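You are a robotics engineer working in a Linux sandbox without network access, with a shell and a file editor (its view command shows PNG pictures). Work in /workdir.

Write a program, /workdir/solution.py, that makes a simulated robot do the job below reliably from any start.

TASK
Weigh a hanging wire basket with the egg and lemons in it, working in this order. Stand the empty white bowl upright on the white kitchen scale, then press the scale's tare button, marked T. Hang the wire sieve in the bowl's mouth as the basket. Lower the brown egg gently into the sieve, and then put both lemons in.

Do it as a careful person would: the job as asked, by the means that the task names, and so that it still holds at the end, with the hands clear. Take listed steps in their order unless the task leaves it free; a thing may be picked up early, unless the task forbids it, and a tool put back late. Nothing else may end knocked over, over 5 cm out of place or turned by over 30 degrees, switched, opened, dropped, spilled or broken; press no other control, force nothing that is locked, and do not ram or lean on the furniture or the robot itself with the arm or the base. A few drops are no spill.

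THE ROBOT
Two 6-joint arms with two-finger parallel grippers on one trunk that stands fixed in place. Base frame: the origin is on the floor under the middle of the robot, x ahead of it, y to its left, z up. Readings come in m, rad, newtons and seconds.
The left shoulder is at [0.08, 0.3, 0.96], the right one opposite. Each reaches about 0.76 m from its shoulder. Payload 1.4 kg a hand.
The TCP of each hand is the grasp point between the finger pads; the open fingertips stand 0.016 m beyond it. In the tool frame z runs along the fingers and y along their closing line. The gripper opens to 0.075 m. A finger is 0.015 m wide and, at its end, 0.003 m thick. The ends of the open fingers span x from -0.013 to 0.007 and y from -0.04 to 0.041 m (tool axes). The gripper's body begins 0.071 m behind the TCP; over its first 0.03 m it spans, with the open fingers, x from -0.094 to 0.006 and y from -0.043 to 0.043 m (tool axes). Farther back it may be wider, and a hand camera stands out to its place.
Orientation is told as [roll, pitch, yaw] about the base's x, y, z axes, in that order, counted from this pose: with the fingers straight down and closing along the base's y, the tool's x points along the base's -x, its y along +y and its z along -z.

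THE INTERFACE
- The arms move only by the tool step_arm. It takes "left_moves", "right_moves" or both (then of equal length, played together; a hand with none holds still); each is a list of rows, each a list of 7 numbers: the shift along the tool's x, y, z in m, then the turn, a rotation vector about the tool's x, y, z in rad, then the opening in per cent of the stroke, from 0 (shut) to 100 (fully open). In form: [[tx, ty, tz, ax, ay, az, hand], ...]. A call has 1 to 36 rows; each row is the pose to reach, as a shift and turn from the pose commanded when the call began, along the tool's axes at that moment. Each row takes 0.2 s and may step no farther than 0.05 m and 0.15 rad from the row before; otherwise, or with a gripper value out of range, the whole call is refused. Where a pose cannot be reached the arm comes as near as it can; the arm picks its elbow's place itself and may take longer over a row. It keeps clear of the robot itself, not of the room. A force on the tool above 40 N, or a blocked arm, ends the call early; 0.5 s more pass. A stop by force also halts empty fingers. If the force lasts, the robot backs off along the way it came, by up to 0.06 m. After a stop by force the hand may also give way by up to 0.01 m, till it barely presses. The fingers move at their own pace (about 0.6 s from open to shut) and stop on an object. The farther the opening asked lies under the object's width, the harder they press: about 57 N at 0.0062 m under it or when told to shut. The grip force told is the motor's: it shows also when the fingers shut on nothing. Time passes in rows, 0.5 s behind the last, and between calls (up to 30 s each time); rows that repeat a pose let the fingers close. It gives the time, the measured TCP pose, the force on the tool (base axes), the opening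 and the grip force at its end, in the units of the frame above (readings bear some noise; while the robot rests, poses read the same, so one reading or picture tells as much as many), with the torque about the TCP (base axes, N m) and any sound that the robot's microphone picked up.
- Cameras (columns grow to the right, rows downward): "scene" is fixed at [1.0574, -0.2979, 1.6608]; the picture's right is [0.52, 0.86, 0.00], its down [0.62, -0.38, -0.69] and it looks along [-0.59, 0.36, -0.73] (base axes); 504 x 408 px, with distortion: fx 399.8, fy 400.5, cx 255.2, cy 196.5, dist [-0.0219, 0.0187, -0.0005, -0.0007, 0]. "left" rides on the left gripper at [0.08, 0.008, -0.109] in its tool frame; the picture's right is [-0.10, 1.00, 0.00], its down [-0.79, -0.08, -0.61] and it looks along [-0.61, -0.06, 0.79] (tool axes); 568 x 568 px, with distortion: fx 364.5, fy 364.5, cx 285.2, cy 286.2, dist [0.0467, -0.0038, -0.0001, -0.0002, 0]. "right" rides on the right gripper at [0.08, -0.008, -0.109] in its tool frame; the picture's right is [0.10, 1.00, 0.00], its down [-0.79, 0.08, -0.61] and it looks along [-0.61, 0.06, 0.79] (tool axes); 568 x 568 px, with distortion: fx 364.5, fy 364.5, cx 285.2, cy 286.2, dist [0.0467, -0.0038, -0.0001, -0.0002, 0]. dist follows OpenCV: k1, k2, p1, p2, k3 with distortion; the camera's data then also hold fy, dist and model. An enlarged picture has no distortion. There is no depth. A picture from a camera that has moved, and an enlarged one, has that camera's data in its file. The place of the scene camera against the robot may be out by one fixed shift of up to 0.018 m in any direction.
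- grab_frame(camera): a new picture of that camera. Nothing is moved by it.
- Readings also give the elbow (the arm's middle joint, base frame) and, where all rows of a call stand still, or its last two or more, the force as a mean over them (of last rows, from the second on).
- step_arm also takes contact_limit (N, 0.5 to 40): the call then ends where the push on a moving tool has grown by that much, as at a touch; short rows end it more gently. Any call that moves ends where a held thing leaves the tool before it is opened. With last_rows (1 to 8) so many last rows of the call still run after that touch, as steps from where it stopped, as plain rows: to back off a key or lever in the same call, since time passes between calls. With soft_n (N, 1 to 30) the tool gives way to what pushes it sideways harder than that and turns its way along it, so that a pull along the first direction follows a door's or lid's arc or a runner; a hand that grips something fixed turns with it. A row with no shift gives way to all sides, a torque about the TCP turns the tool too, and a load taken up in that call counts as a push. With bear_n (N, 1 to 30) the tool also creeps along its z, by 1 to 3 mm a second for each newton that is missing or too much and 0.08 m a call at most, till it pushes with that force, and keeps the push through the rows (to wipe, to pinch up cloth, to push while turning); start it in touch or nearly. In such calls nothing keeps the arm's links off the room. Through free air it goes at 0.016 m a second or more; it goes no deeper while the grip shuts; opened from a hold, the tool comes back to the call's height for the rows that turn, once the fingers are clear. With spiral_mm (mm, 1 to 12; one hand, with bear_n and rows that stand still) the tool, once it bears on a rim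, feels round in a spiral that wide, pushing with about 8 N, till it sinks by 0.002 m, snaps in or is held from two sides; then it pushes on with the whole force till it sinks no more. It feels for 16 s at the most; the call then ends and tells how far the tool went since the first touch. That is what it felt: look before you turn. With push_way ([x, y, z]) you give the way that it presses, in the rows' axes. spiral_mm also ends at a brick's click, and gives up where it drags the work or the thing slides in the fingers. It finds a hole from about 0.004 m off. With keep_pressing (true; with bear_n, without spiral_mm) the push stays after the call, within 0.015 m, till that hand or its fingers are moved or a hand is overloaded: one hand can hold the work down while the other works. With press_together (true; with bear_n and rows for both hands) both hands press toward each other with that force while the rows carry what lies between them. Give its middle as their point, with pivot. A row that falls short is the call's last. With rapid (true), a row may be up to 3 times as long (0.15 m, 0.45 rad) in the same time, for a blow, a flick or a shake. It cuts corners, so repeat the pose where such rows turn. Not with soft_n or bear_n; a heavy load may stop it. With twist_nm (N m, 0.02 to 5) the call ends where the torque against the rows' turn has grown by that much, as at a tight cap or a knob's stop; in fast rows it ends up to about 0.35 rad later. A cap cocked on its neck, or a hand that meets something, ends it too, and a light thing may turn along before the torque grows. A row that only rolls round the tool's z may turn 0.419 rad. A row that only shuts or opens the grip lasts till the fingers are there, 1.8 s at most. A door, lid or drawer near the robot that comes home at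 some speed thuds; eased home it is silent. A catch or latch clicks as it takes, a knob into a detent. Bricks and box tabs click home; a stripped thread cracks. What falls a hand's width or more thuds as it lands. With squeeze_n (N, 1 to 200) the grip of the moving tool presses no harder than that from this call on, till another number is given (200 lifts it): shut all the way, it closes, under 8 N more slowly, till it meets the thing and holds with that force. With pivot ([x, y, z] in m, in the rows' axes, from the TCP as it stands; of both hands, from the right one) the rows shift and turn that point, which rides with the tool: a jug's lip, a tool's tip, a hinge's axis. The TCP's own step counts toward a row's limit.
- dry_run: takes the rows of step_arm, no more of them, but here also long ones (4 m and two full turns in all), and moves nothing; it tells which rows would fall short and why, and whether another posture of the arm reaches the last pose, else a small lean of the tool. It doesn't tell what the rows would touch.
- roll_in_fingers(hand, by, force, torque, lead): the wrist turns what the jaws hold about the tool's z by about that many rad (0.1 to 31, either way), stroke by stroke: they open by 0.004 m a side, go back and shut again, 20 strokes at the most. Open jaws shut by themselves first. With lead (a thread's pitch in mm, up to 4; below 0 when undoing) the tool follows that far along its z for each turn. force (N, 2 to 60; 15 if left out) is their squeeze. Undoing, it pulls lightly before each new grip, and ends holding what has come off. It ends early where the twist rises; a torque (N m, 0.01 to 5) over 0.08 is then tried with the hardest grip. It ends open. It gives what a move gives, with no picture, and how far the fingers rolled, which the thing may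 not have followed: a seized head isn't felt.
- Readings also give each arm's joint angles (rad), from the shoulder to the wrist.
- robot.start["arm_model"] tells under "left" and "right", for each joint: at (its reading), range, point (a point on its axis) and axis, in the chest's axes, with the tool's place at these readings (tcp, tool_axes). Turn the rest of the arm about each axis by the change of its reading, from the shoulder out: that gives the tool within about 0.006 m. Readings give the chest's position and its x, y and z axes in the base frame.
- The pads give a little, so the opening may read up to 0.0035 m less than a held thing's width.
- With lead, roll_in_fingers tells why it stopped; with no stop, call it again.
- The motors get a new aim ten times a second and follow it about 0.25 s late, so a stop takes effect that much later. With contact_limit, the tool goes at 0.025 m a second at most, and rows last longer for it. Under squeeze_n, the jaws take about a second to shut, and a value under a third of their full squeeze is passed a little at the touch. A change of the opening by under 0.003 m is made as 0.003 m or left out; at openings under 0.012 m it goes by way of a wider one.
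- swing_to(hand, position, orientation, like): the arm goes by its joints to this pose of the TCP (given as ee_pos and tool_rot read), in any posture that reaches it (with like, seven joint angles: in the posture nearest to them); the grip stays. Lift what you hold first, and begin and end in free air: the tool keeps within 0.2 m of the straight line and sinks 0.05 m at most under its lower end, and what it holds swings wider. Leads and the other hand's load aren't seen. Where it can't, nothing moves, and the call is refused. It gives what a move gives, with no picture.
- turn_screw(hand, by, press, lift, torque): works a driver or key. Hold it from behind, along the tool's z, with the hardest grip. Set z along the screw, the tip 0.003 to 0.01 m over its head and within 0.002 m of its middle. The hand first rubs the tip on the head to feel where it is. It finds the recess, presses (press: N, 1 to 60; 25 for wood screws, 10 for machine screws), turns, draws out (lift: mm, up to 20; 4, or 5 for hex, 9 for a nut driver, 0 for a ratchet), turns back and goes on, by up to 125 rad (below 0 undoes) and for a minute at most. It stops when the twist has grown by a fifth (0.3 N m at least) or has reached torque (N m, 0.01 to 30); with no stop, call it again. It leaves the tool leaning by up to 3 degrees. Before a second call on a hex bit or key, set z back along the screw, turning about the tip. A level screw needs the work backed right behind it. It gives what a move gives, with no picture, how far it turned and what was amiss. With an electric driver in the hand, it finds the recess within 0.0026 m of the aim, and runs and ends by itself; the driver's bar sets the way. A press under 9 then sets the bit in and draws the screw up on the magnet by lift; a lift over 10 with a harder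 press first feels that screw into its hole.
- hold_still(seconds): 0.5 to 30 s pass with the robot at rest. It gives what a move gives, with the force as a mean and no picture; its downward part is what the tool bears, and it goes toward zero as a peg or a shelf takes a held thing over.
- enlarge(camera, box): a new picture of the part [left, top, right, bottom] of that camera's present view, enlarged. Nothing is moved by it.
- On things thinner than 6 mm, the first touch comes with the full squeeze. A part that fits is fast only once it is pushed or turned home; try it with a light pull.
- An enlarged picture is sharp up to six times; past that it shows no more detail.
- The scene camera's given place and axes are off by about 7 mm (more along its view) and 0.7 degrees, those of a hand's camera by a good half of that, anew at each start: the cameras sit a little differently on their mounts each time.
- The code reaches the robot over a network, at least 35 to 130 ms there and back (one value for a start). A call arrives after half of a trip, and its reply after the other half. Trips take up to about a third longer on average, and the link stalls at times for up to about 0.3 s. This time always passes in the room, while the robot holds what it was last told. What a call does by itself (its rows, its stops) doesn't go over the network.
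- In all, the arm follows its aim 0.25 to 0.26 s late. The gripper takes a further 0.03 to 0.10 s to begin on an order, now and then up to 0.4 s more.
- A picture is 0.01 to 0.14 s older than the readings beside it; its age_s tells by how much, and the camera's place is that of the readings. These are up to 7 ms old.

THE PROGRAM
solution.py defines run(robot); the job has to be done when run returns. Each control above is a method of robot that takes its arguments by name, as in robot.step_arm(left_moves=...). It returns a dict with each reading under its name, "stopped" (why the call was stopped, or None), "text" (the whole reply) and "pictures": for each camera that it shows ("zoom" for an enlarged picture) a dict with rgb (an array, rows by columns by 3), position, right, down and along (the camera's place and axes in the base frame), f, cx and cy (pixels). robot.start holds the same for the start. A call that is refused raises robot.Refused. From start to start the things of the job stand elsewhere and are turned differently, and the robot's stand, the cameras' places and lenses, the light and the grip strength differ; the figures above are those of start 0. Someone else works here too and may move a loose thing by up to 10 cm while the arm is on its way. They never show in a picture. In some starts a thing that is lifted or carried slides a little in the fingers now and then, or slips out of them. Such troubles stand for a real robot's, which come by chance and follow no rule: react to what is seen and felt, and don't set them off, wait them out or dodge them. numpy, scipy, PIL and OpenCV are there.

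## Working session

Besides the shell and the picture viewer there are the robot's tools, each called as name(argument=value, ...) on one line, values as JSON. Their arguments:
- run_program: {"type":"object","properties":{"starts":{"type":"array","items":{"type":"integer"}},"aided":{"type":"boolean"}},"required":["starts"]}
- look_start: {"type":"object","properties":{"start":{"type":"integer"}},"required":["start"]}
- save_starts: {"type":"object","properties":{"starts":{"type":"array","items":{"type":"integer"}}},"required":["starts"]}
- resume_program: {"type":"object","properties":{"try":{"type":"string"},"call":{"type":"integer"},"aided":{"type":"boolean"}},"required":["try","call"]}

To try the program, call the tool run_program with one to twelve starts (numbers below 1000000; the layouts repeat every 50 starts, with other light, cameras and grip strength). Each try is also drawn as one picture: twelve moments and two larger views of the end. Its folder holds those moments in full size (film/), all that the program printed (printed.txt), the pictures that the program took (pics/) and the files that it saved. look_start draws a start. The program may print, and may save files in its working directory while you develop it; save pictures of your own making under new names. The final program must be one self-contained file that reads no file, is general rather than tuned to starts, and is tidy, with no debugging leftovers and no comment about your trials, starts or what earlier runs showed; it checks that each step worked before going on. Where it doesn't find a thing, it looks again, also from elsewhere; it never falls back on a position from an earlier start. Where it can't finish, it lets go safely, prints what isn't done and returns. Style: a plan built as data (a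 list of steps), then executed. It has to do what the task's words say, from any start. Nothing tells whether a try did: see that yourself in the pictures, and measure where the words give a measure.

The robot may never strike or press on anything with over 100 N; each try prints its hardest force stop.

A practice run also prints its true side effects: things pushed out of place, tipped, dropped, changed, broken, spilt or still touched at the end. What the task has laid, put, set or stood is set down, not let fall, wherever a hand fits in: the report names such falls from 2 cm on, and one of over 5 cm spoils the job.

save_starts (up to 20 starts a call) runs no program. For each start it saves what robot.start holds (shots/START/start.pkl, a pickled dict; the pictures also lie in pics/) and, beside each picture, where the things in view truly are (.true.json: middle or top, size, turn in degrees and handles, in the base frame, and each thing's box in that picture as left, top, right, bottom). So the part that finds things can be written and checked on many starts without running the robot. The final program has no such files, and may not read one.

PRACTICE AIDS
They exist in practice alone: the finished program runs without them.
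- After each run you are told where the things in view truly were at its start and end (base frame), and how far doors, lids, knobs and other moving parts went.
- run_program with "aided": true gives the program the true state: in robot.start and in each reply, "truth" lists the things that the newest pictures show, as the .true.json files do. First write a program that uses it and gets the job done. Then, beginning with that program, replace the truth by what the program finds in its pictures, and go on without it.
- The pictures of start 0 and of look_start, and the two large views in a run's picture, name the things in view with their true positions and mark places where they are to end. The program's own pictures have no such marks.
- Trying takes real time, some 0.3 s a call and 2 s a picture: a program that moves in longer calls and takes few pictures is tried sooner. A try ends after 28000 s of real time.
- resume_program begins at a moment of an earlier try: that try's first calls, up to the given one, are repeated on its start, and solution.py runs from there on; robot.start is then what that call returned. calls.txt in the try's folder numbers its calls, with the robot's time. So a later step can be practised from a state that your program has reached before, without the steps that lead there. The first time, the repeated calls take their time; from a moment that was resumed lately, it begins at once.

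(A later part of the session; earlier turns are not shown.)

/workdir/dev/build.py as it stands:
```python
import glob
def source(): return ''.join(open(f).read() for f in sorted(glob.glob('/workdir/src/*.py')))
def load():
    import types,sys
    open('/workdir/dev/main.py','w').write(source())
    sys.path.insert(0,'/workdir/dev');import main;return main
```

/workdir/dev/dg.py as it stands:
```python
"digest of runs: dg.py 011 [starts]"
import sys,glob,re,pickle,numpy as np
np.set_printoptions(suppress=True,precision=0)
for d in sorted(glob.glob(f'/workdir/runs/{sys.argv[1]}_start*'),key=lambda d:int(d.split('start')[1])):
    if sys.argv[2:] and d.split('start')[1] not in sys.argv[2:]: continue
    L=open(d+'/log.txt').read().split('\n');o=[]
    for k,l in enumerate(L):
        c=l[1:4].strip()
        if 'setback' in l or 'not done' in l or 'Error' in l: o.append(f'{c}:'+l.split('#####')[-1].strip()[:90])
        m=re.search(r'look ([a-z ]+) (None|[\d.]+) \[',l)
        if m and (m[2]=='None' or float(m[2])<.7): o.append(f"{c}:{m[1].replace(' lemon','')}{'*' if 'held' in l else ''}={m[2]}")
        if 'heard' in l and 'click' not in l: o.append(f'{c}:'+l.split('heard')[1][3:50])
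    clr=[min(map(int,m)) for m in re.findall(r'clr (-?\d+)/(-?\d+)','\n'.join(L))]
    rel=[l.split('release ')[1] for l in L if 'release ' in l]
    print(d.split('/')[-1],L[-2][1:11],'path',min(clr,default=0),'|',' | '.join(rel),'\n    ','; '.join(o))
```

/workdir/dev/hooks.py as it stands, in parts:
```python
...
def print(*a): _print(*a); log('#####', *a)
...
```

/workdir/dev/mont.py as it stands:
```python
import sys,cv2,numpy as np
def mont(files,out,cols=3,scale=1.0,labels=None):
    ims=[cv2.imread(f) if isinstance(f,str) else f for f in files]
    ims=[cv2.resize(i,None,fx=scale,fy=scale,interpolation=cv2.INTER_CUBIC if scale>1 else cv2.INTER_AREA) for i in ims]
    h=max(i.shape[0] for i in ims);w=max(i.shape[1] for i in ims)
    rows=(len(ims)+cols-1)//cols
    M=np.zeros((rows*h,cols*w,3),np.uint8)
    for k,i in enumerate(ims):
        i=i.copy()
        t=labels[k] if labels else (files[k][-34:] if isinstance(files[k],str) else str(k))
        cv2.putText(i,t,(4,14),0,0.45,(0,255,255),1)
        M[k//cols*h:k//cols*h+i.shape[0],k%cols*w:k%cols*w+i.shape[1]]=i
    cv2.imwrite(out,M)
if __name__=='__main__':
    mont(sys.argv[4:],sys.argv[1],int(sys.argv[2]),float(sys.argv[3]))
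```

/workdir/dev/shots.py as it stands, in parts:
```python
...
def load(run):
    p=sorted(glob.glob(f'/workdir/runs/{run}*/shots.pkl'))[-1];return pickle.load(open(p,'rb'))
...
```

run_program(starts=[100,101,103,105,107,109,110,112,113,115,116,118], aided=true)

```text
start 100: the program ran to its end; ended at 491 s after 253 calls; force stops 0; side effects: none; picture: runs/016_start100/film.png
truly, at the start (base frame, m): cereal bowl middle [0.58, 0.21, 0.934], turned -180.0 degrees; kitchen scale pan top [0.578, 0.01, 0.918], turned -90.0 degrees; kitchen scale tare button middle [0.474, -0.045, 0.919], slid to -0.0 (shut 0.0, open 0.002); sieve middle [0.6, -0.19, 0.946], turned -180.0 degrees; egg middle [0.42, -0.14, 0.92], turned -22.0 degrees; lemon middle [0.449, 0.17, 0.928]; lemon middle [0.506, 0.342, 0.929]; glass mixing bowl middle [0.5, -0.51, 0.959], turned -90.0 degrees; top baking unit drawer middle [0.584, -0.338, 0.771], slid to 0.0 (shut 0.0, open 0.475); second baking unit drawer middle [0.584, -0.338, 0.629], slid to 0.0 (shut 0.0, open 0.475); kitchen scale middle [0.56, 0.01, 0.909], turned -90.0 degrees; biscuit dough middle [0.7, 0.35, 0.912]; right baking cupboard door middle [0.386, 0.184, 0.506], turned to 0.0 degrees (shut 0.0, open 108.0); whisk middle [0.689, -0.502, 0.922], turned 62.0 degrees
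truly, at the end (base frame, m): cereal bowl middle [0.577, 0.005, 0.952], turned 169.0 degrees; kitchen scale tare button middle [0.474, -0.045, 0.919], slid to -0.0 (shut 0.0, open 0.002); sieve middle [0.512, -0.002, 1.009], turned -174.0 degrees; egg middle [0.602, 0.03, 0.983], turned -47.0 degrees; lemon middle [0.587, -0.024, 0.991]; lemon middle [0.554, 0.033, 0.995]; glass mixing bowl middle [0.5, -0.51, 0.959], turned -90.0 degrees; top baking unit drawer middle [0.584, -0.338, 0.771], slid to 0.0 (shut 0.0, open 0.475)
truly, parts that move: kitchen scale tare button slides from 0 (shut) to 2 (open) mm: -0 at the start, -0 to 2 on the way, -0 at the end; top baking unit drawer slides from 0 (shut) to 475 (open) mm: 0 at the start, 0 to 0 on the way, 0 at the end; second baking unit drawer slides from 0 (shut) to 475 (open) mm: 0 at the start, 0 to 0 on the way, 0 at the end; right baking cupboard door turns from 0 (shut) to 108 (open) degrees: 0 at the start, 0 to 0 on the way, 0 at the end
bring the empty hands above the things
find the things
stand the bowl on the scale
setback: the bowl has moved
bring the empty hands above the things
stand the bowl on the scale
press the tare button
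hang the sieve in the bowl
lower the egg into the sieve
put the first lemon in
put the second lemon in
draw back and look the result over
all done

start 101: the program ran to its end; ended at 705 s after 290 calls; force stops 0; side effects: none; picture: runs/016_start101/film.png
truly, at the start (base frame, m): cereal bowl middle [0.53, 0.21, 0.934], turned -180.0 degrees; kitchen scale pan top [0.528, 0.01, 0.918], turned -90.0 degrees; kitchen scale tare button middle [0.424, -0.045, 0.919], slid to -0.0 (shut 0.0, open 0.002); sieve middle [0.55, -0.19, 0.946], turned -180.0 degrees; egg middle [0.37, -0.14, 0.92], turned -22.0 degrees; lemon middle [0.35, 0.176, 0.928]; lemon middle [0.39, 0.258, 0.929]; glass mixing bowl middle [0.45, -0.51, 0.959], turned -90.0 degrees; biscuit dough middle [0.65, 0.35, 0.912]; kitchen scale middle [0.51, 0.01, 0.909], turned -90.0 degrees; whisk middle [0.639, -0.502, 0.922], turned 62.0 degrees; top baking unit drawer middle [0.534, -0.338, 0.771], slid to 0.0 (shut 0.0, open 0.475); pastry brush middle [0.7, 0.21, 0.906], turned -2.0 degrees
truly, at the end (base frame, m): cereal bowl middle [0.532, 0.008, 0.952], turned 163.0 degrees; kitchen scale pan top [0.528, 0.01, 0.918], turned -90.0 degrees; kitchen scale tare button middle [0.424, -0.045, 0.919], slid to -0.0 (shut 0.0, open 0.002); sieve middle [0.468, -0.004, 1.009], turned -170.0 degrees; egg middle [0.558, 0.03, 0.982], turned -64.0 degrees; lemon middle [0.51, 0.034, 0.999]; lemon middle [0.541, -0.023, 0.992]; glass mixing bowl middle [0.45, -0.51, 0.959], turned -90.0 degrees; biscuit dough middle [0.65, 0.35, 0.912]; whisk middle [0.639, -0.502, 0.922], turned 62.0 degrees
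truly, parts that move: kitchen scale tare button slides from 0 (shut) to 2 (open) mm: -0 at the start, -0 to 1.3 on the way, -0 at the end; top baking unit drawer slides from 0 (shut) to 475 (open) mm: 0 at the start, 0 to 0 on the way, 0 at the end; right baking cupboard door turns from 0 (shut) to 108 (open) degrees: 0 at the start, 0 to 0 on the way, 0 at the end
find the things
stand the bowl on the scale
press the tare button
hang the sieve in the bowl
setback: the right arm stopped: stopped in row 5 (right hand): the held thing left the tool; the commanded pose is now the measured one
bring the empty hands above the things
find the things
hang the sieve in the bowl
lower the egg into the sieve
put the first lemon in
put the second lemon in
draw back and look the result over
all done

start 103: the program ran to its end; ended at 483 s after 240 calls; force stops 0; side effects: none; picture: runs/016_start103/film.png
truly, at the start (base frame, m): cereal bowl middle [0.63, 0.21, 0.934], turned -180.0 degrees; kitchen scale pan top [0.628, 0.01, 0.918], turned -90.0 degrees; kitchen scale tare button middle [0.524, -0.045, 0.919], slid to -0.0 (shut 0.0, open 0.002); sieve middle [0.65, -0.19, 0.946], turned -180.0 degrees; egg middle [0.47, -0.14, 0.92], turned -22.0 degrees; lemon middle [0.437, 0.035, 0.928]; lemon middle [0.505, 0.245, 0.929]; glass mixing bowl middle [0.55, -0.51, 0.959], turned -90.0 degrees; top baking unit drawer middle [0.634, -0.338, 0.771], slid to 0.0 (shut 0.0, open 0.475); right baking cupboard door middle [0.436, 0.184, 0.506], turned to 0.0 degrees (shut 0.0, open 108.0); second baking unit drawer middle [0.634, -0.338, 0.629], slid to 0.0 (shut 0.0, open 0.475); kitchen scale middle [0.61, 0.01, 0.909], turned -90.0 degrees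; biscuit dough middle [0.75, 0.35, 0.912]
truly, at the end (base frame, m): cereal bowl middle [0.618, 0.005, 0.952], turned -179.0 degrees; kitchen scale tare button middle [0.524, -0.045, 0.919], slid to -0.0 (shut 0.0, open 0.002); sieve middle [0.556, -0.016, 1.009], turned -162.0 degrees; egg middle [0.616, 0.037, 0.982], turned -58.0 degrees; lemon middle [0.605, -0.016, 0.989]; lemon middle [0.657, 0.014, 1.012]; glass mixing bowl middle [0.55, -0.51, 0.959], turned -90.0 degrees
truly, parts that move: kitchen scale tare button slides from 0 (shut) to 2 (open) mm: -0 at the start, -0 to 2 on the way, -0 at the end; top baking unit drawer slides from 0 (shut) to 475 (open) mm: 0 at the start, 0 to 0 on the way, 0 at the end; right baking cupboard door turns from 0 (shut) to 108 (open) degrees: 0 at the start, 0 to 0 on the way, 0 at the end; second baking unit drawer slides from 0 (shut) to 475 (open) mm: 0 at the start, 0 to 0 on the way, 0 at the end
bring the empty hands above the things
find the things
stand the bowl on the scale
press the tare button
hang the sieve in the bowl
lower the egg into the sieve
put the first lemon in
put the second lemon in
draw back and look the result over
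all done

start 105: the program ran to its end; ended at 417 s after 239 calls; force stops 0; side effects: none; picture: runs/016_start105/film.png
truly, at the start (base frame, m): cereal bowl middle [0.599, 0.146, 0.934], turned -2.0 degrees; kitchen scale pan top [0.628, -0.04, 0.918], turned -90.0 degrees; kitchen scale tare button middle [0.524, -0.095, 0.919], slid to -0.0 (shut 0.0, open 0.002); sieve middle [0.65, -0.24, 0.946], turned -180.0 degrees; egg middle [0.47, -0.19, 0.92], turned -22.0 degrees; lemon middle [0.451, 0.136, 0.928]; lemon middle [0.446, 0.297, 0.929]; top baking unit drawer middle [0.634, -0.388, 0.771], slid to 0.0 (shut 0.0, open 0.475); glass mixing bowl middle [0.55, -0.56, 0.959], turned -90.0 degrees; kitchen scale middle [0.61, -0.04, 0.909], turned -90.0 degrees; second baking unit drawer middle [0.634, -0.388, 0.629], slid to 0.0 (shut 0.0, open 0.475); right baking cupboard door middle [0.436, 0.134, 0.506], turned to 0.0 degrees (shut 0.0, open 108.0)
truly, at the end (base frame, m): cereal bowl middle [0.614, -0.045, 0.952], turned -1.0 degrees; kitchen scale tare button middle [0.524, -0.095, 0.919], slid to -0.0 (shut 0.0, open 0.002); sieve middle [0.549, -0.052, 1.01], turned -174.0 degrees; egg middle [0.64, -0.031, 0.983], turned -87.0 degrees; lemon middle [0.62, -0.075, 0.99]; lemon middle [0.582, -0.021, 1.002]; glass mixing bowl middle [0.55, -0.56, 0.959], turned -90.0 degrees
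truly, parts that move: kitchen scale tare button slides from 0 (shut) to 2 (open) mm: -0 at the start, -0 to 0.9 on the way, -0 at the end; top baking unit drawer slides from 0 (shut) to 475 (open) mm: 0 at the start, 0 to 0 on the way, 0 at the end; second baking unit drawer slides from 0 (shut) to 475 (open) mm: 0 at the start, 0 to 0 on the way, 0 at the end; right baking cupboard door turns from 0 (shut) to 108 (open) degrees: 0 at the start, 0 to 0 on the way, 0 at the end
bring the empty hands above the things
find the things
stand the bowl on the scale
press the tare button
hang the sieve in the bowl
lower the egg into the sieve
put the first lemon in
put the second lemon in
draw back and look the result over
all done

start 107: the program ran to its end; ended at 451 s after 239 calls; force stops 0; side effects: none; picture: runs/016_start107/film.png
truly, at the start (base frame, m): cereal bowl middle [0.63, 0.21, 0.934], turned -180.0 degrees; kitchen scale pan top [0.628, 0.01, 0.918], turned -90.0 degrees; kitchen scale tare button middle [0.524, -0.045, 0.919], slid to -0.0 (shut 0.0, open 0.002); sieve middle [0.65, -0.19, 0.946], turned -180.0 degrees; egg middle [0.47, -0.14, 0.92], turned -22.0 degrees; lemon middle [0.428, 0.087, 0.928]; lemon middle [0.474, 0.236, 0.929]; glass mixing bowl middle [0.55, -0.51, 0.959], turned -90.0 degrees; top baking unit drawer middle [0.634, -0.338, 0.771], slid to 0.0 (shut 0.0, open 0.475); second baking unit drawer middle [0.634, -0.338, 0.629], slid to 0.0 (shut 0.0, open 0.475); right baking cupboard door middle [0.436, 0.184, 0.506], turned to 0.0 degrees (shut 0.0, open 108.0); kitchen scale middle [0.61, 0.01, 0.909], turned -90.0 degrees; biscuit dough middle [0.75, 0.35, 0.912]
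truly, at the end (base frame, m): cereal bowl middle [0.615, 0.006, 0.952], turned 172.0 degrees; kitchen scale tare button middle [0.524, -0.045, 0.919], slid to -0.0 (shut 0.0, open 0.002); sieve middle [0.55, -0.001, 1.009], turned -174.0 degrees; egg middle [0.641, 0.029, 0.982], turned -112.0 degrees; lemon middle [0.618, -0.023, 0.989]; lemon middle [0.592, 0.036, 1.002]; glass mixing bowl middle [0.55, -0.51, 0.959], turned -90.0 degrees
truly, parts that move: kitchen scale tare button slides from 0 (shut) to 2 (open) mm: -0 at the start, -0 to 1.8 on the way, -0 at the end; top baking unit drawer slides from 0 (shut) to 475 (open) mm: 0 at the start, 0 to 0 on the way, 0 at the end; second baking unit drawer slides from 0 (shut) to 475 (open) mm: 0 at the start, 0 to 0 on the way, 0 at the end; right baking cupboard door turns from 0 (shut) to 108 (open) degrees: 0 at the start, 0 to 0 on the way, 0 at the end
bring the empty hands above the things
find the things
stand the bowl on the scale
press the tare button
hang the sieve in the bowl
lower the egg into the sieve
put the first lemon in
put the second lemon in
draw back and look the result over
all done

start 109: the program ran to its end; ended at 1426 s after 186 calls; force stops 0; side effects: none; picture: runs/016_start109/film.png
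truly, at the start (base frame, m): cereal bowl middle [0.63, 0.11, 0.934], turned -180.0 degrees; kitchen scale pan top [0.628, -0.09, 0.918], turned -90.0 degrees; kitchen scale tare button middle [0.524, -0.145, 0.919], slid to -0.0 (shut 0.0, open 0.002); sieve middle [0.65, -0.29, 0.946], turned -180.0 degrees; egg middle [0.47, -0.24, 0.92], turned -22.0 degrees; lemon middle [0.442, -0.061, 0.928]; lemon middle [0.467, 0.293, 0.929]; kitchen scale middle [0.61, -0.09, 0.909], turned -90.0 degrees; top baking unit drawer middle [0.634, -0.438, 0.771], slid to 0.0 (shut 0.0, open 0.475); glass mixing bowl middle [0.55, -0.61, 0.959], turned -90.0 degrees; second baking unit drawer middle [0.634, -0.438, 0.629], slid to 0.0 (shut 0.0, open 0.475); biscuit dough middle [0.75, 0.25, 0.912]
truly, at the end (base frame, m): cereal bowl middle [0.63, 0.11, 0.934], turned -180.0 degrees; kitchen scale pan top [0.628, -0.09, 0.918], turned -90.0 degrees; kitchen scale tare button middle [0.524, -0.145, 0.919], slid to -0.0 (shut 0.0, open 0.002); sieve middle [0.65, -0.29, 0.946], turned -180.0 degrees; egg middle [0.47, -0.24, 0.92], turned -22.0 degrees; lemon middle [0.442, -0.061, 0.928]; lemon middle [0.467, 0.293, 0.929]; glass mixing bowl middle [0.55, -0.61, 0.959], turned -90.0 degrees
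truly, parts that move: kitchen scale tare button slides from 0 (shut) to 2 (open) mm: -0 at the start, -0 to -0 on the way, -0 at the end; top baking unit drawer slides from 0 (shut) to 475 (open) mm: 0 at the start, 0 to 0 on the way, 0 at the end; second baking unit drawer slides from 0 (shut) to 475 (open) mm: 0 at the start, 0 to 0 on the way, 0 at the end
bring the empty hands above the things
find the things
setback: the sieve is nowhere to be seen
find the things
setback: the sieve is nowhere to be seen
find the things
setback: the sieve is nowhere to be seen
find the things
setback: the sieve is nowhere to be seen
find the things
setback: the sieve is nowhere to be seen
find the things
setback: the sieve is nowhere to be seen
find the things
setback: the sieve is nowhere to be seen
find the things
setback: the sieve is nowhere to be seen
not done: find the things; stand the bowl on the scale; press the tare button; hang the sieve in the bowl; lower the egg into the sieve; put the first lemon in; put the second lemon in; draw back and look the result over

start 110: the program ran to its end; ended at 408 s after 220 calls; force stops 0; side effects: none; picture: runs/016_start110/film.png
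truly, at the start (base frame, m): cereal bowl middle [0.53, 0.16, 0.934], turned -180.0 degrees; kitchen scale pan top [0.528, -0.04, 0.918], turned -90.0 degrees; kitchen scale tare button middle [0.424, -0.095, 0.919], slid to -0.0 (shut 0.0, open 0.002); sieve middle [0.55, -0.24, 0.946], turned -180.0 degrees; egg middle [0.37, -0.19, 0.92], turned -22.0 degrees; lemon middle [0.346, 0.21, 0.928]; lemon middle [0.432, 0.319, 0.929]; glass mixing bowl middle [0.45, -0.56, 0.959], turned -90.0 degrees; biscuit dough middle [0.65, 0.3, 0.912]; top baking unit drawer middle [0.534, -0.388, 0.771], slid to 0.0 (shut 0.0, open 0.475); kitchen scale middle [0.51, -0.04, 0.909], turned -90.0 degrees; whisk middle [0.639, -0.552, 0.922], turned 62.0 degrees
truly, at the end (base frame, m): cereal bowl middle [0.529, -0.045, 0.952], turned 156.0 degrees; kitchen scale tare button middle [0.424, -0.095, 0.919], slid to -0.0 (shut 0.0, open 0.002); sieve middle [0.463, -0.048, 1.01], turned -178.0 degrees; egg middle [0.558, -0.03, 0.982], turned -29.0 degrees; lemon middle [0.517, -0.01, 0.996]; lemon middle [0.532, -0.076, 0.992]; glass mixing bowl middle [0.45, -0.56, 0.959], turned -90.0 degrees; biscuit dough middle [0.65, 0.3, 0.912]; whisk middle [0.639, -0.552, 0.922], turned 62.0 degrees
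truly, parts that move: kitchen scale tare button slides from 0 (shut) to 2 (open) mm: -0 at the start, -0 to 1.3 on the way, -0 at the end; top baking unit drawer slides from 0 (shut) to 475 (open) mm: 0 at the start, 0 to 0 on the way, 0 at the end; right baking cupboard door turns from 0 (shut) to 108 (open) degrees: 0 at the start, 0 to 0 on the way, 0 at the end
find the things
stand the bowl on the scale
press the tare button
hang the sieve in the bowl
lower the egg into the sieve
put the first lemon in
put the second lemon in
draw back and look the result over
all done

start 112: the program ran to its end; ended at 452 s after 253 calls; force stops 0; side effects: none; picture: runs/016_start112/film.png
truly, at the start (base frame, m): cereal bowl middle [0.63, 0.21, 0.934], turned -180.0 degrees; kitchen scale pan top [0.628, 0.01, 0.918], turned -90.0 degrees; kitchen scale tare button middle [0.524, -0.045, 0.919], slid to -0.0 (shut 0.0, open 0.002); sieve middle [0.65, -0.19, 0.946], turned -180.0 degrees; egg middle [0.47, -0.14, 0.92], turned -22.0 degrees; lemon middle [0.433, 0.117, 0.928]; lemon middle [0.476, 0.27, 0.929]; glass mixing bowl middle [0.55, -0.51, 0.959], turned -90.0 degrees; top baking unit drawer middle [0.634, -0.338, 0.771], slid to 0.0 (shut 0.0, open 0.475); second baking unit drawer middle [0.634, -0.338, 0.629], slid to 0.0 (shut 0.0, open 0.475); right baking cupboard door middle [0.436, 0.184, 0.506], turned to 0.0 degrees (shut 0.0, open 108.0); kitchen scale middle [0.61, 0.01, 0.909], turned -90.0 degrees; biscuit dough middle [0.75, 0.35, 0.912]
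truly, at the end (base frame, m): cereal bowl middle [0.62, 0.007, 0.952], turned -158.0 degrees; kitchen scale tare button middle [0.524, -0.045, 0.919], slid to -0.0 (shut 0.0, open 0.002); sieve middle [0.556, -0.002, 1.011], turned -172.0 degrees; egg middle [0.64, 0.031, 0.982], turned -79.0 degrees; lemon middle [0.6, 0.026, 1.008]; lemon middle [0.623, -0.023, 0.99]; glass mixing bowl middle [0.55, -0.51, 0.959], turned -90.0 degrees
truly, parts that move: kitchen scale tare button slides from 0 (shut) to 2 (open) mm: -0 at the start, -0 to 0.9 on the way, -0 at the end; top baking unit drawer slides from 0 (shut) to 475 (open) mm: 0 at the start, 0 to 0 on the way, 0 at the end; second baking unit drawer slides from 0 (shut) to 475 (open) mm: 0 at the start, 0 to 0 on the way, 0 at the end; right baking cupboard door turns from 0 (shut) to 108 (open) degrees: 0 at the start, 0 to 0 on the way, 0 at the end
bring the empty hands above the things
find the things
stand the bowl on the scale
press the tare button
hang the sieve in the bowl
lower the egg into the sieve
put the first lemon in
put the second lemon in
draw back and look the result over
all done

start 113: the program ran to its end; ended at 440 s after 243 calls; force stops 0; side effects: none; picture: runs/016_start113/film.png
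truly, at the start (base frame, m): cereal bowl middle [0.53, 0.11, 0.934], turned -180.0 degrees; kitchen scale pan top [0.528, -0.09, 0.918], turned -90.0 degrees; kitchen scale tare button middle [0.424, -0.145, 0.919], slid to -0.0 (shut 0.0, open 0.002); sieve middle [0.55, -0.29, 0.946], turned -180.0 degrees; egg middle [0.37, -0.24, 0.92], turned -22.0 degrees; lemon middle [0.39, 0.166, 0.928]; lemon middle [0.389, 0.287, 0.929]; glass mixing bowl middle [0.45, -0.61, 0.959], turned -90.0 degrees; biscuit dough middle [0.65, 0.25, 0.912]; top baking unit drawer middle [0.534, -0.438, 0.771], slid to 0.0 (shut 0.0, open 0.475); unbaked ring biscuit middle [0.645, 0.54, 0.906], turned -67.0 degrees
truly, at the end (base frame, m): cereal bowl middle [0.529, -0.094, 0.952], turned 141.0 degrees; kitchen scale tare button middle [0.424, -0.145, 0.919], slid to -0.0 (shut 0.0, open 0.002); sieve middle [0.464, -0.097, 1.009], turned -178.0 degrees; egg middle [0.559, -0.083, 0.982], turned -54.0 degrees; lemon middle [0.516, -0.066, 0.999]; lemon middle [0.532, -0.124, 0.99]; glass mixing bowl middle [0.45, -0.61, 0.959], turned -90.0 degrees; kitchen scale middle [0.51, -0.09, 0.909], turned -90.0 degrees; top baking unit drawer middle [0.534, -0.438, 0.771], slid to 0.0 (shut 0.0, open 0.475); biscuit dough middle [0.65, 0.25, 0.912]; unbaked ring biscuit middle [0.645, 0.54, 0.906], turned -67.0 degrees
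truly, parts that move: kitchen scale tare button slides from 0 (shut) to 2 (open) mm: -0 at the start, -0 to 2 on the way, -0 at the end; top baking unit drawer slides from 0 (shut) to 475 (open) mm: 0 at the start, 0 to 0 on the way, 0 at the end
find the things
stand the bowl on the scale
press the tare button
hang the sieve in the bowl
lower the egg into the sieve
put the first lemon in
put the second lemon in
draw back and look the result over
all done

start 115: the program ran to its end; ended at 433 s after 248 calls; force stops 0; side effects: none; picture: runs/016_start115/film.png
truly, at the start (base frame, m): cereal bowl middle [0.58, 0.11, 0.934], turned -180.0 degrees; kitchen scale pan top [0.578, -0.09, 0.918], turned -90.0 degrees; kitchen scale tare button middle [0.474, -0.145, 0.919], slid to -0.0 (shut 0.0, open 0.002); sieve middle [0.6, -0.29, 0.946], turned -180.0 degrees; egg middle [0.42, -0.24, 0.92], turned -22.0 degrees; lemon middle [0.429, 0.147, 0.928]; lemon middle [0.481, 0.25, 0.929]; top baking unit drawer middle [0.584, -0.438, 0.771], slid to 0.0 (shut 0.0, open 0.475); kitchen scale middle [0.56, -0.09, 0.909], turned -90.0 degrees; glass mixing bowl middle [0.5, -0.61, 0.959], turned -90.0 degrees; biscuit dough middle [0.7, 0.25, 0.912]; second baking unit drawer middle [0.584, -0.438, 0.629], slid to 0.0 (shut 0.0, open 0.475); right baking cupboard door middle [0.386, 0.084, 0.506], turned to 0.0 degrees (shut 0.0, open 108.0)
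truly, at the end (base frame, m): cereal bowl middle [0.571, -0.094, 0.952], turned 134.0 degrees; kitchen scale tare button middle [0.474, -0.145, 0.919], slid to -0.0 (shut 0.0, open 0.002); sieve middle [0.506, -0.097, 1.01], turned -178.0 degrees; egg middle [0.601, -0.08, 0.982], turned -62.0 degrees; lemon middle [0.546, -0.079, 0.99]; lemon middle [0.588, -0.125, 0.993]; glass mixing bowl middle [0.5, -0.61, 0.959], turned -90.0 degrees; kitchen scale middle [0.56, -0.09, 0.909], turned -90.0 degrees; top baking unit drawer middle [0.584, -0.438, 0.771], slid to 0.0 (shut 0.0, open 0.475)
truly, parts that move: kitchen scale tare button slides from 0 (shut) to 2 (open) mm: -0 at the start, -0 to 1.1 on the way, -0 at the end; top baking unit drawer slides from 0 (shut) to 475 (open) mm: 0 at the start, 0 to 0 on the way, 0 at the end; second baking unit drawer slides from 0 (shut) to 475 (open) mm: 0 at the start, 0 to 0 on the way, 0 at the end; right baking cupboard door turns from 0 (shut) to 108 (open) degrees: 0 at the start, 0 to 0 on the way, 0 at the end
bring the empty hands above the things
find the things
stand the bowl on the scale
press the tare button
hang the sieve in the bowl
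lower the egg into the sieve
put the first lemon in
put the second lemon in
draw back and look the result over
all done

start 116: the program ran to its end; ended at 469 s after 253 calls; force stops 0; side effects: none; picture: runs/016_start116/film.png
truly, at the start (base frame, m): cereal bowl middle [0.602, 0.235, 0.934], turned 90.0 degrees; kitchen scale pan top [0.628, 0.01, 0.918], turned -90.0 degrees; kitchen scale tare button middle [0.524, -0.045, 0.919], slid to -0.0 (shut 0.0, open 0.002); sieve middle [0.65, -0.19, 0.946], turned -180.0 degrees; egg middle [0.47, -0.14, 0.92], turned -22.0 degrees; lemon middle [0.425, 0.058, 0.928]; lemon middle [0.463, 0.296, 0.929]; glass mixing bowl middle [0.55, -0.51, 0.959], turned -90.0 degrees; top baking unit drawer middle [0.634, -0.338, 0.771], slid to 0.0 (shut 0.0, open 0.475); second baking unit drawer middle [0.634, -0.338, 0.629], slid to 0.0 (shut 0.0, open 0.475); right baking cupboard door middle [0.436, 0.184, 0.506], turned to 0.0 degrees (shut 0.0, open 108.0); kitchen scale middle [0.61, 0.01, 0.909], turned -90.0 degrees; biscuit dough middle [0.75, 0.35, 0.912]
truly, at the end (base frame, m): cereal bowl middle [0.615, 0.013, 0.952], turned 45.0 degrees; kitchen scale pan top [0.628, 0.01, 0.918], turned -90.0 degrees; kitchen scale tare button middle [0.524, -0.045, 0.919], slid to -0.0 (shut 0.0, open 0.002); sieve middle [0.552, -0.002, 1.008], turned -167.0 degrees; egg middle [0.649, 0.023, 0.983], turned -72.0 degrees; lemon middle [0.625, -0.02, 0.992]; lemon middle [0.603, 0.042, 0.99]; glass mixing bowl middle [0.55, -0.51, 0.959], turned -90.0 degrees
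truly, parts that move: kitchen scale tare button slides from 0 (shut) to 2 (open) mm: -0 at the start, -0 to 2 on the way, -0 at the end; top baking unit drawer slides from 0 (shut) to 475 (open) mm: 0 at the start, 0 to 0 on the way, 0 at the end; second baking unit drawer slides from 0 (shut) to 475 (open) mm: 0 at the start, 0 to 0 on the way, 0 at the end; right baking cupboard door turns from 0 (shut) to 108 (open) degrees: 0 at the start, 0 to 0 on the way, 0 at the end
bring the empty hands above the things
find the things
stand the bowl on the scale
press the tare button
hang the sieve in the bowl
lower the egg into the sieve
put the first lemon in
put the second lemon in
draw back and look the result over
all done

start 118: the program ran to its end; ended at 444 s after 242 calls; force stops 0; side effects: none; picture: runs/016_start118/film.png
truly, at the start (base frame, m): cereal bowl middle [0.63, 0.21, 0.934], turned -180.0 degrees; kitchen scale pan top [0.628, 0.01, 0.918], turned -90.0 degrees; kitchen scale tare button middle [0.524, -0.045, 0.919], slid to -0.0 (shut 0.0, open 0.002); sieve middle [0.65, -0.19, 0.946], turned -180.0 degrees; egg middle [0.47, -0.14, 0.92], turned -22.0 degrees; lemon middle [0.443, 0.056, 0.928]; lemon middle [0.491, 0.223, 0.929]; glass mixing bowl middle [0.55, -0.51, 0.959], turned -90.0 degrees; top baking unit drawer middle [0.634, -0.338, 0.771], slid to 0.0 (shut 0.0, open 0.475); second baking unit drawer middle [0.634, -0.338, 0.629], slid to 0.0 (shut 0.0, open 0.475); right baking cupboard door middle [0.436, 0.184, 0.506], turned to 0.0 degrees (shut 0.0, open 108.0); kitchen scale middle [0.61, 0.01, 0.909], turned -90.0 degrees; biscuit dough middle [0.75, 0.35, 0.912]
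truly, at the end (base frame, m): cereal bowl middle [0.611, 0.008, 0.952], turned 167.0 degrees; kitchen scale tare button middle [0.524, -0.045, 0.919], slid to -0.0 (shut 0.0, open 0.002); sieve middle [0.547, -0.009, 1.009], turned -166.0 degrees; egg middle [0.644, -0.004, 0.982], turned -16.0 degrees; lemon middle [0.593, -0.016, 0.989]; lemon middle [0.618, 0.041, 0.998]; glass mixing bowl middle [0.55, -0.51, 0.959], turned -90.0 degrees
truly, parts that move: kitchen scale tare button slides from 0 (shut) to 2 (open) mm: -0 at the start, -0 to 1.2 on the way, -0 at the end; top baking unit drawer slides from 0 (shut) to 475 (open) mm: 0 at the start, 0 to 0 on the way, 0 at the end; second baking unit drawer slides from 0 (shut) to 475 (open) mm: 0 at the start, 0 to 0 on the way, 0 at the end; right baking cupboard door turns from 0 (shut) to 108 (open) degrees: 0 at the start, 0 to 0 on the way, 0 at the end
bring the empty hands above the things
find the things
stand the bowl on the scale
press the tare button
hang the sieve in the bowl
lower the egg into the sieve
put the first lemon in
put the second lemon in
draw back and look the result over
all done
```

```bash
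cd /workdir; python3 dev/dg.py 016 | cut -c1-330; python3 dev/events.py 016; grep -n "find" runs/016_start109/log.txt | cut -c1-420 | head -6; cat dev/shots.py; ls runs/016_start109/pics | head -20
```

```text
016_start100 252 490.7] path 19 | bow d3,-1 c39 | sie d0,1 c63 | egg d14,-3 c6 | fir d7,-20 c4 | sec d16,-35 c8 
     51:setback: the bowl has moved; 175:egg*=None; 234:second*=0.62
016_start101 289 704.0] path 11 | bow d3,0 c34 | sie d3,4 c70 | egg d13,-9 c3 | fir d2,-17 c7 | sec d9,-25 c6 
     9:sieve=0.58; 46:sieve=0.56; 82:sieve=0.62; 106:sieve=0.63; 128:setback: the right arm stopped: stopped in row 5 (right hand): the held thing left the too; 200:egg*=None
016_start103 239 482.8] path 30 | bow d3,-0 c37 | sie d2,0 c72 | egg d5,-8 c2 | fir d25,-31 c9 | sec d18,-43 c12 
     155:egg*=None; 186:egg=None; 190:first*=None; 217:second*=0.69; 219:second*=0.56; 222:first=None
016_start105 238 416.6] path 0 | bow d2,-0 c46 | sie d2,-2 c19 | egg d8,-6 c3 | fir d8,-30 c4 | sec d21,-39 c6 
     157:egg*=None; 192:first*=None
016_start107 238 450.6] path 36 | bow d2,-0 c33 | sie d2,-3 c74 | egg d10,-8 c4 | fir d7,-32 c7 | sec d16,-27 c5 
     157:egg*=None; 188:first*=None
016_start109 185 1425.9 path 35 |  
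     34:setback: the sieve is nowhere to be seen; 55:setback: the sieve is nowhere to be seen; 76:setback: the sieve is nowhere to be seen; 97:setback: the sieve is nowhere to be seen; 118:setback: the sieve is nowhere to be seen; 139:setback: the sieve is nowhere to be seen; 162:sieve=0.57; 162:setback: the sieve is nowhere to 
016_start110 219 408.0] path -11 | bow d3,-0 c31 | sie d2,-2 c50 | egg d5,-7 c5 | fir d2,-21 c6 | sec d12,-32 c9 
     122:egg=None; 177:first*=None; 201:second*=0.69
016_start112 252 452.2] path 4 | bow d4,-0 c19 | sie d1,-1 c70 | egg d8,-1 c-3 | fir d15,-33 c4 | sec d16,-38 c6 
     195:first*=0.69; 202:first*=None
016_start113 242 439.7] path 13 | bow d2,-0 c34 | sie d1,1 c49 | egg d8,-3 c6 | fir d3,-31 c5 | sec d6,-27 c6 
     185:sieve=0.66; 206:sieve=0.65
016_start115 247 432.6] path 7 | bow d2,-0 c36 | sie d2,-1 c33 | egg d3,-7 c4 | fir d6,-20 c7 | sec d6,-33 c6 
     
016_start116 252 468.6] path 22 | bow d1,0 c31 | sie d2,5 c71 | egg d3,-8 c4 | fir d21,-35 c11 | sec d5,-36 c4 
     163:egg*=None; 237:second*=None
016_start118 241 443.6] path 18 | bow d2,-0 c32 | sie d1,-0 c72 | egg d10,-5 c4 | fir d7,-23 c6 | sec d13,-37 c9 
     155:egg*=None; 237:egg=None
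016_start100 ['49:cereal bowl [ 27. -44.   0.]'] {'bow': 2.9, 'sie': 2.0, 'egg': 1.2, 'fir': 0.6, 'sec': 4.1}
016_start101 [] {'bow': 2.7, 'sie': 23.8, 'egg': 0.5, 'fir': 1.2, 'sec': 2.7}
016_start103 [] {'bow': 1.9, 'sie': 2.4, 'egg': 1.6, 'fir': 2.2, 'sec': 3.9}
016_start105 [] {'bow': 15.1, 'sie': 14.2, 'egg': 1.1, 'fir': 2.4, 'sec': 1.2}
016_start107 [] {'bow': 3.5, 'sie': 2.7, 'egg': 0.6, 'fir': 1.3, 'sec': 0.9}
016_start109 [] {}
016_start110 [] {'bow': 2.1, 'sie': 1.2, 'egg': 2.1, 'fir': 0.8, 'sec': 2.7}
016_start112 [] {'bow': 3.1, 'sie': 8.9, 'egg': 2.5, 'fir': 1.6, 'sec': 2.7}
016_start113 [] {'bow': 2.0, 'sie': 2.0, 'egg': 1.9, 'fir': 2.3, 'sec': 2.4}
016_start115 [] {'bow': 0.9, 'sie': 8.5, 'egg': 1.0, 'fir': 3.3, 'sec': 1.9}
016_start116 [] {'bow': 2.9, 'sie': 5.9, 'egg': 0.7, 'fir': 3.5, 'sec': 2.3}
016_start118 [] {'bow': 3.7, 'sie': 3.0, 'egg': 0.4, 'fir': 2.5, 'sec': 4.1}
10:[  8  12.9] ##### find the things
14:[ 12  17.0] find scale [] at [ 610.  -100.5  900. ] yaw -0 tilt 0.0 err [  0.  -10.5  -0. ]
16:[ 14  17.0] find bowl [] at [630.3  97.3 900. ] yaw -0 tilt 0.0 err [  0.3 -12.7   0. ]
28:[ 34 174.3] find sieve [s15:1.00/0.49 s15:1.00/0.36 s15:1.00/0.50 s15:1.00/0.38 s15:1.00/0.28 s15:1.00/0.41 s15:0.86/0.33 s15:0.86/0.38 s15:1.00/0.40 l17:0.75/0.19 l17:0.77/0.23 l17:0.83/0.27 l17:0.67/0.36 l17:0.70/0.30 l17:0.92/0.32 l17:0.71/0.13 l17:0.76/0.16 l17:0.81/0.26 l17:0.75/0.21 l17:0.72/0.25 l17:0.71/0.20 l17:0.70/0.16 l17:0.82/0.24 l17:0.73/0.16 l17:0.73/0.19 l17:0.66/0.18 r20:0.64/0.20 r20:0.79/0.23 r
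30:[ 34 174.3] ##### find the things
43:[ 55 357.8] find sieve [s36:1.00/0.51 s36:1.00/0.45 s36:1.00/0.54 s36:1.00/0.42 s36:1.00/0.37 s36:1.00/0.49 s36:0.86/0.30 s36:0.83/0.36 s36:1.00/0.33 l38:0.84/0.27 l38:0.81/0.26 l38:0.74/0.16 l38:0.68/0.38 l38:0.91/0.32 l38:0.64/0.11 l38:0.68/0.16 l38:0.76/0.18 l38:0.67/0.28 l38:0.71/0.20 l38:0.72/0.24 l38:0.73/0.19 l38:0.69/0.16 l38:0.83/0.24 l38:0.74/0.26 l38:0.74/0.12 l38:0.66/0.15 l38:0.70/0.24 r41:0.65/0.22 r
import build;M=build.load()
from main import *
import pickle,lib,glob,sys
from mont import mont
np.set_printoptions(suppress=True,linewidth=170,precision=1)
def load(run):
    p=sorted(glob.glob(f'/workdir/runs/{run}*/shots.pkl'))[-1];return pickle.load(open(p,'rb'))
def setup(sh):
    W=World.__new__(World);W.__dict__.update(pickle.loads(pickle.dumps(sh['world'])))
    E=Eyes.__new__(Eyes);E.world=W;E.whites=dict(sh['whites']);E.known_to_scene=set();E.robot=None
    E.overview=View('scene',dict(sh['picture'],f=1),np.ones(3))
    return W,E,E.view(sh['source'],sh['picture'])
def drawn(sh,mask=True):
    W,E,v=setup(sh);im=lib.bgr(v.picture['rgb'])
    if mask:
        cs,_=cv2.findContours(v.hidden,cv2.RETR_LIST,cv2.CHAIN_APPROX_NONE);cv2.drawContours(im,cs,-1,(255,128,0),1)
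    seen={}
    for f in sh['fits']:seen[(f['name'],tuple((f['relative'][:3,3]*200).round()))]=f
    for f in seen.values():
        s=THINGS[f['name']];lib.draw(im,v.pixels(place(f['relative'],s.outline(inverse(f['relative'])[:3,3])[0][:,2])),(0,255,0) if f['match']>.6 else (0,0,255),1)
    return im,f"{sh['source'][0]}{sh['call']} "+' '.join(f"{f['name'][:3]} {f['shown']:.2f}/{f['match']:.2f}" for f in list(seen.values())[:3])
if __name__=='__main__':
    S={s['call']:s for s in load(sys.argv[1])};cols=int(sys.argv[2]);sc=float(sys.argv[3])
    o=[drawn(S[int(c)]) for c in sys.argv[4:]]
    mont([a for a,b in o],'/workdir/view/a.png',cols,sc,[b for a,b in o])
000_left.json
000_left.png
000_right.json
000_right.png
000_scene.json
000_scene.png
014_scene.json
014_scene.png
015_zoom.json
015_zoom.png
016_scene.json
016_scene.png
017_zoom.json
017_zoom.png
018_scene.json
018_scene.png
021_left.json
021_left.png
025_right.json
025_right.png
```

```bash
cd /workdir/dev; python3 - <<'E'
from shots import *
S=load('016_start109')
print([(s['call'],s['source'],max([round(f['match'],2) for f in s['fits']],default=0)) for s in S[:14]])
E
python3 shots.py 016_start109 3 1 15 17 20 23 25 28
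```

```text
[(11, 'scene', np.float64(0.9)), (12, 'scene', np.float64(0.8)), (13, 'scene', np.float64(0.93)), (14, 'scene', np.float64(1.0)), (15, 'scene', np.float64(0.5)), (17, 'left', np.float64(0.36)), (20, 'right', np.float64(0.26)), (23, 'left', np.float64(0.49)), (26, 'right', np.float64(0.38)), (29, 'left', np.float64(0.41)), (32, 'left', np.float64(0.48)), (34, 'left', np.float64(0.26)), (36, 'scene', np.float64(0.54)), (38, 'left', np.float64(0.38))]Traceback (most recent call last):
  File "/workdir/dev/shots.py", line 24, in <module>
    o=[drawn(S[int(c)]) for c in sys.argv[4:]]
             ~^^^^^^^^
KeyError: 25
```

```bash
cd /workdir/dev; python3 shots.py 016_start109 3 1 15 17 20 23 26 29
```

```text
(no output)
```

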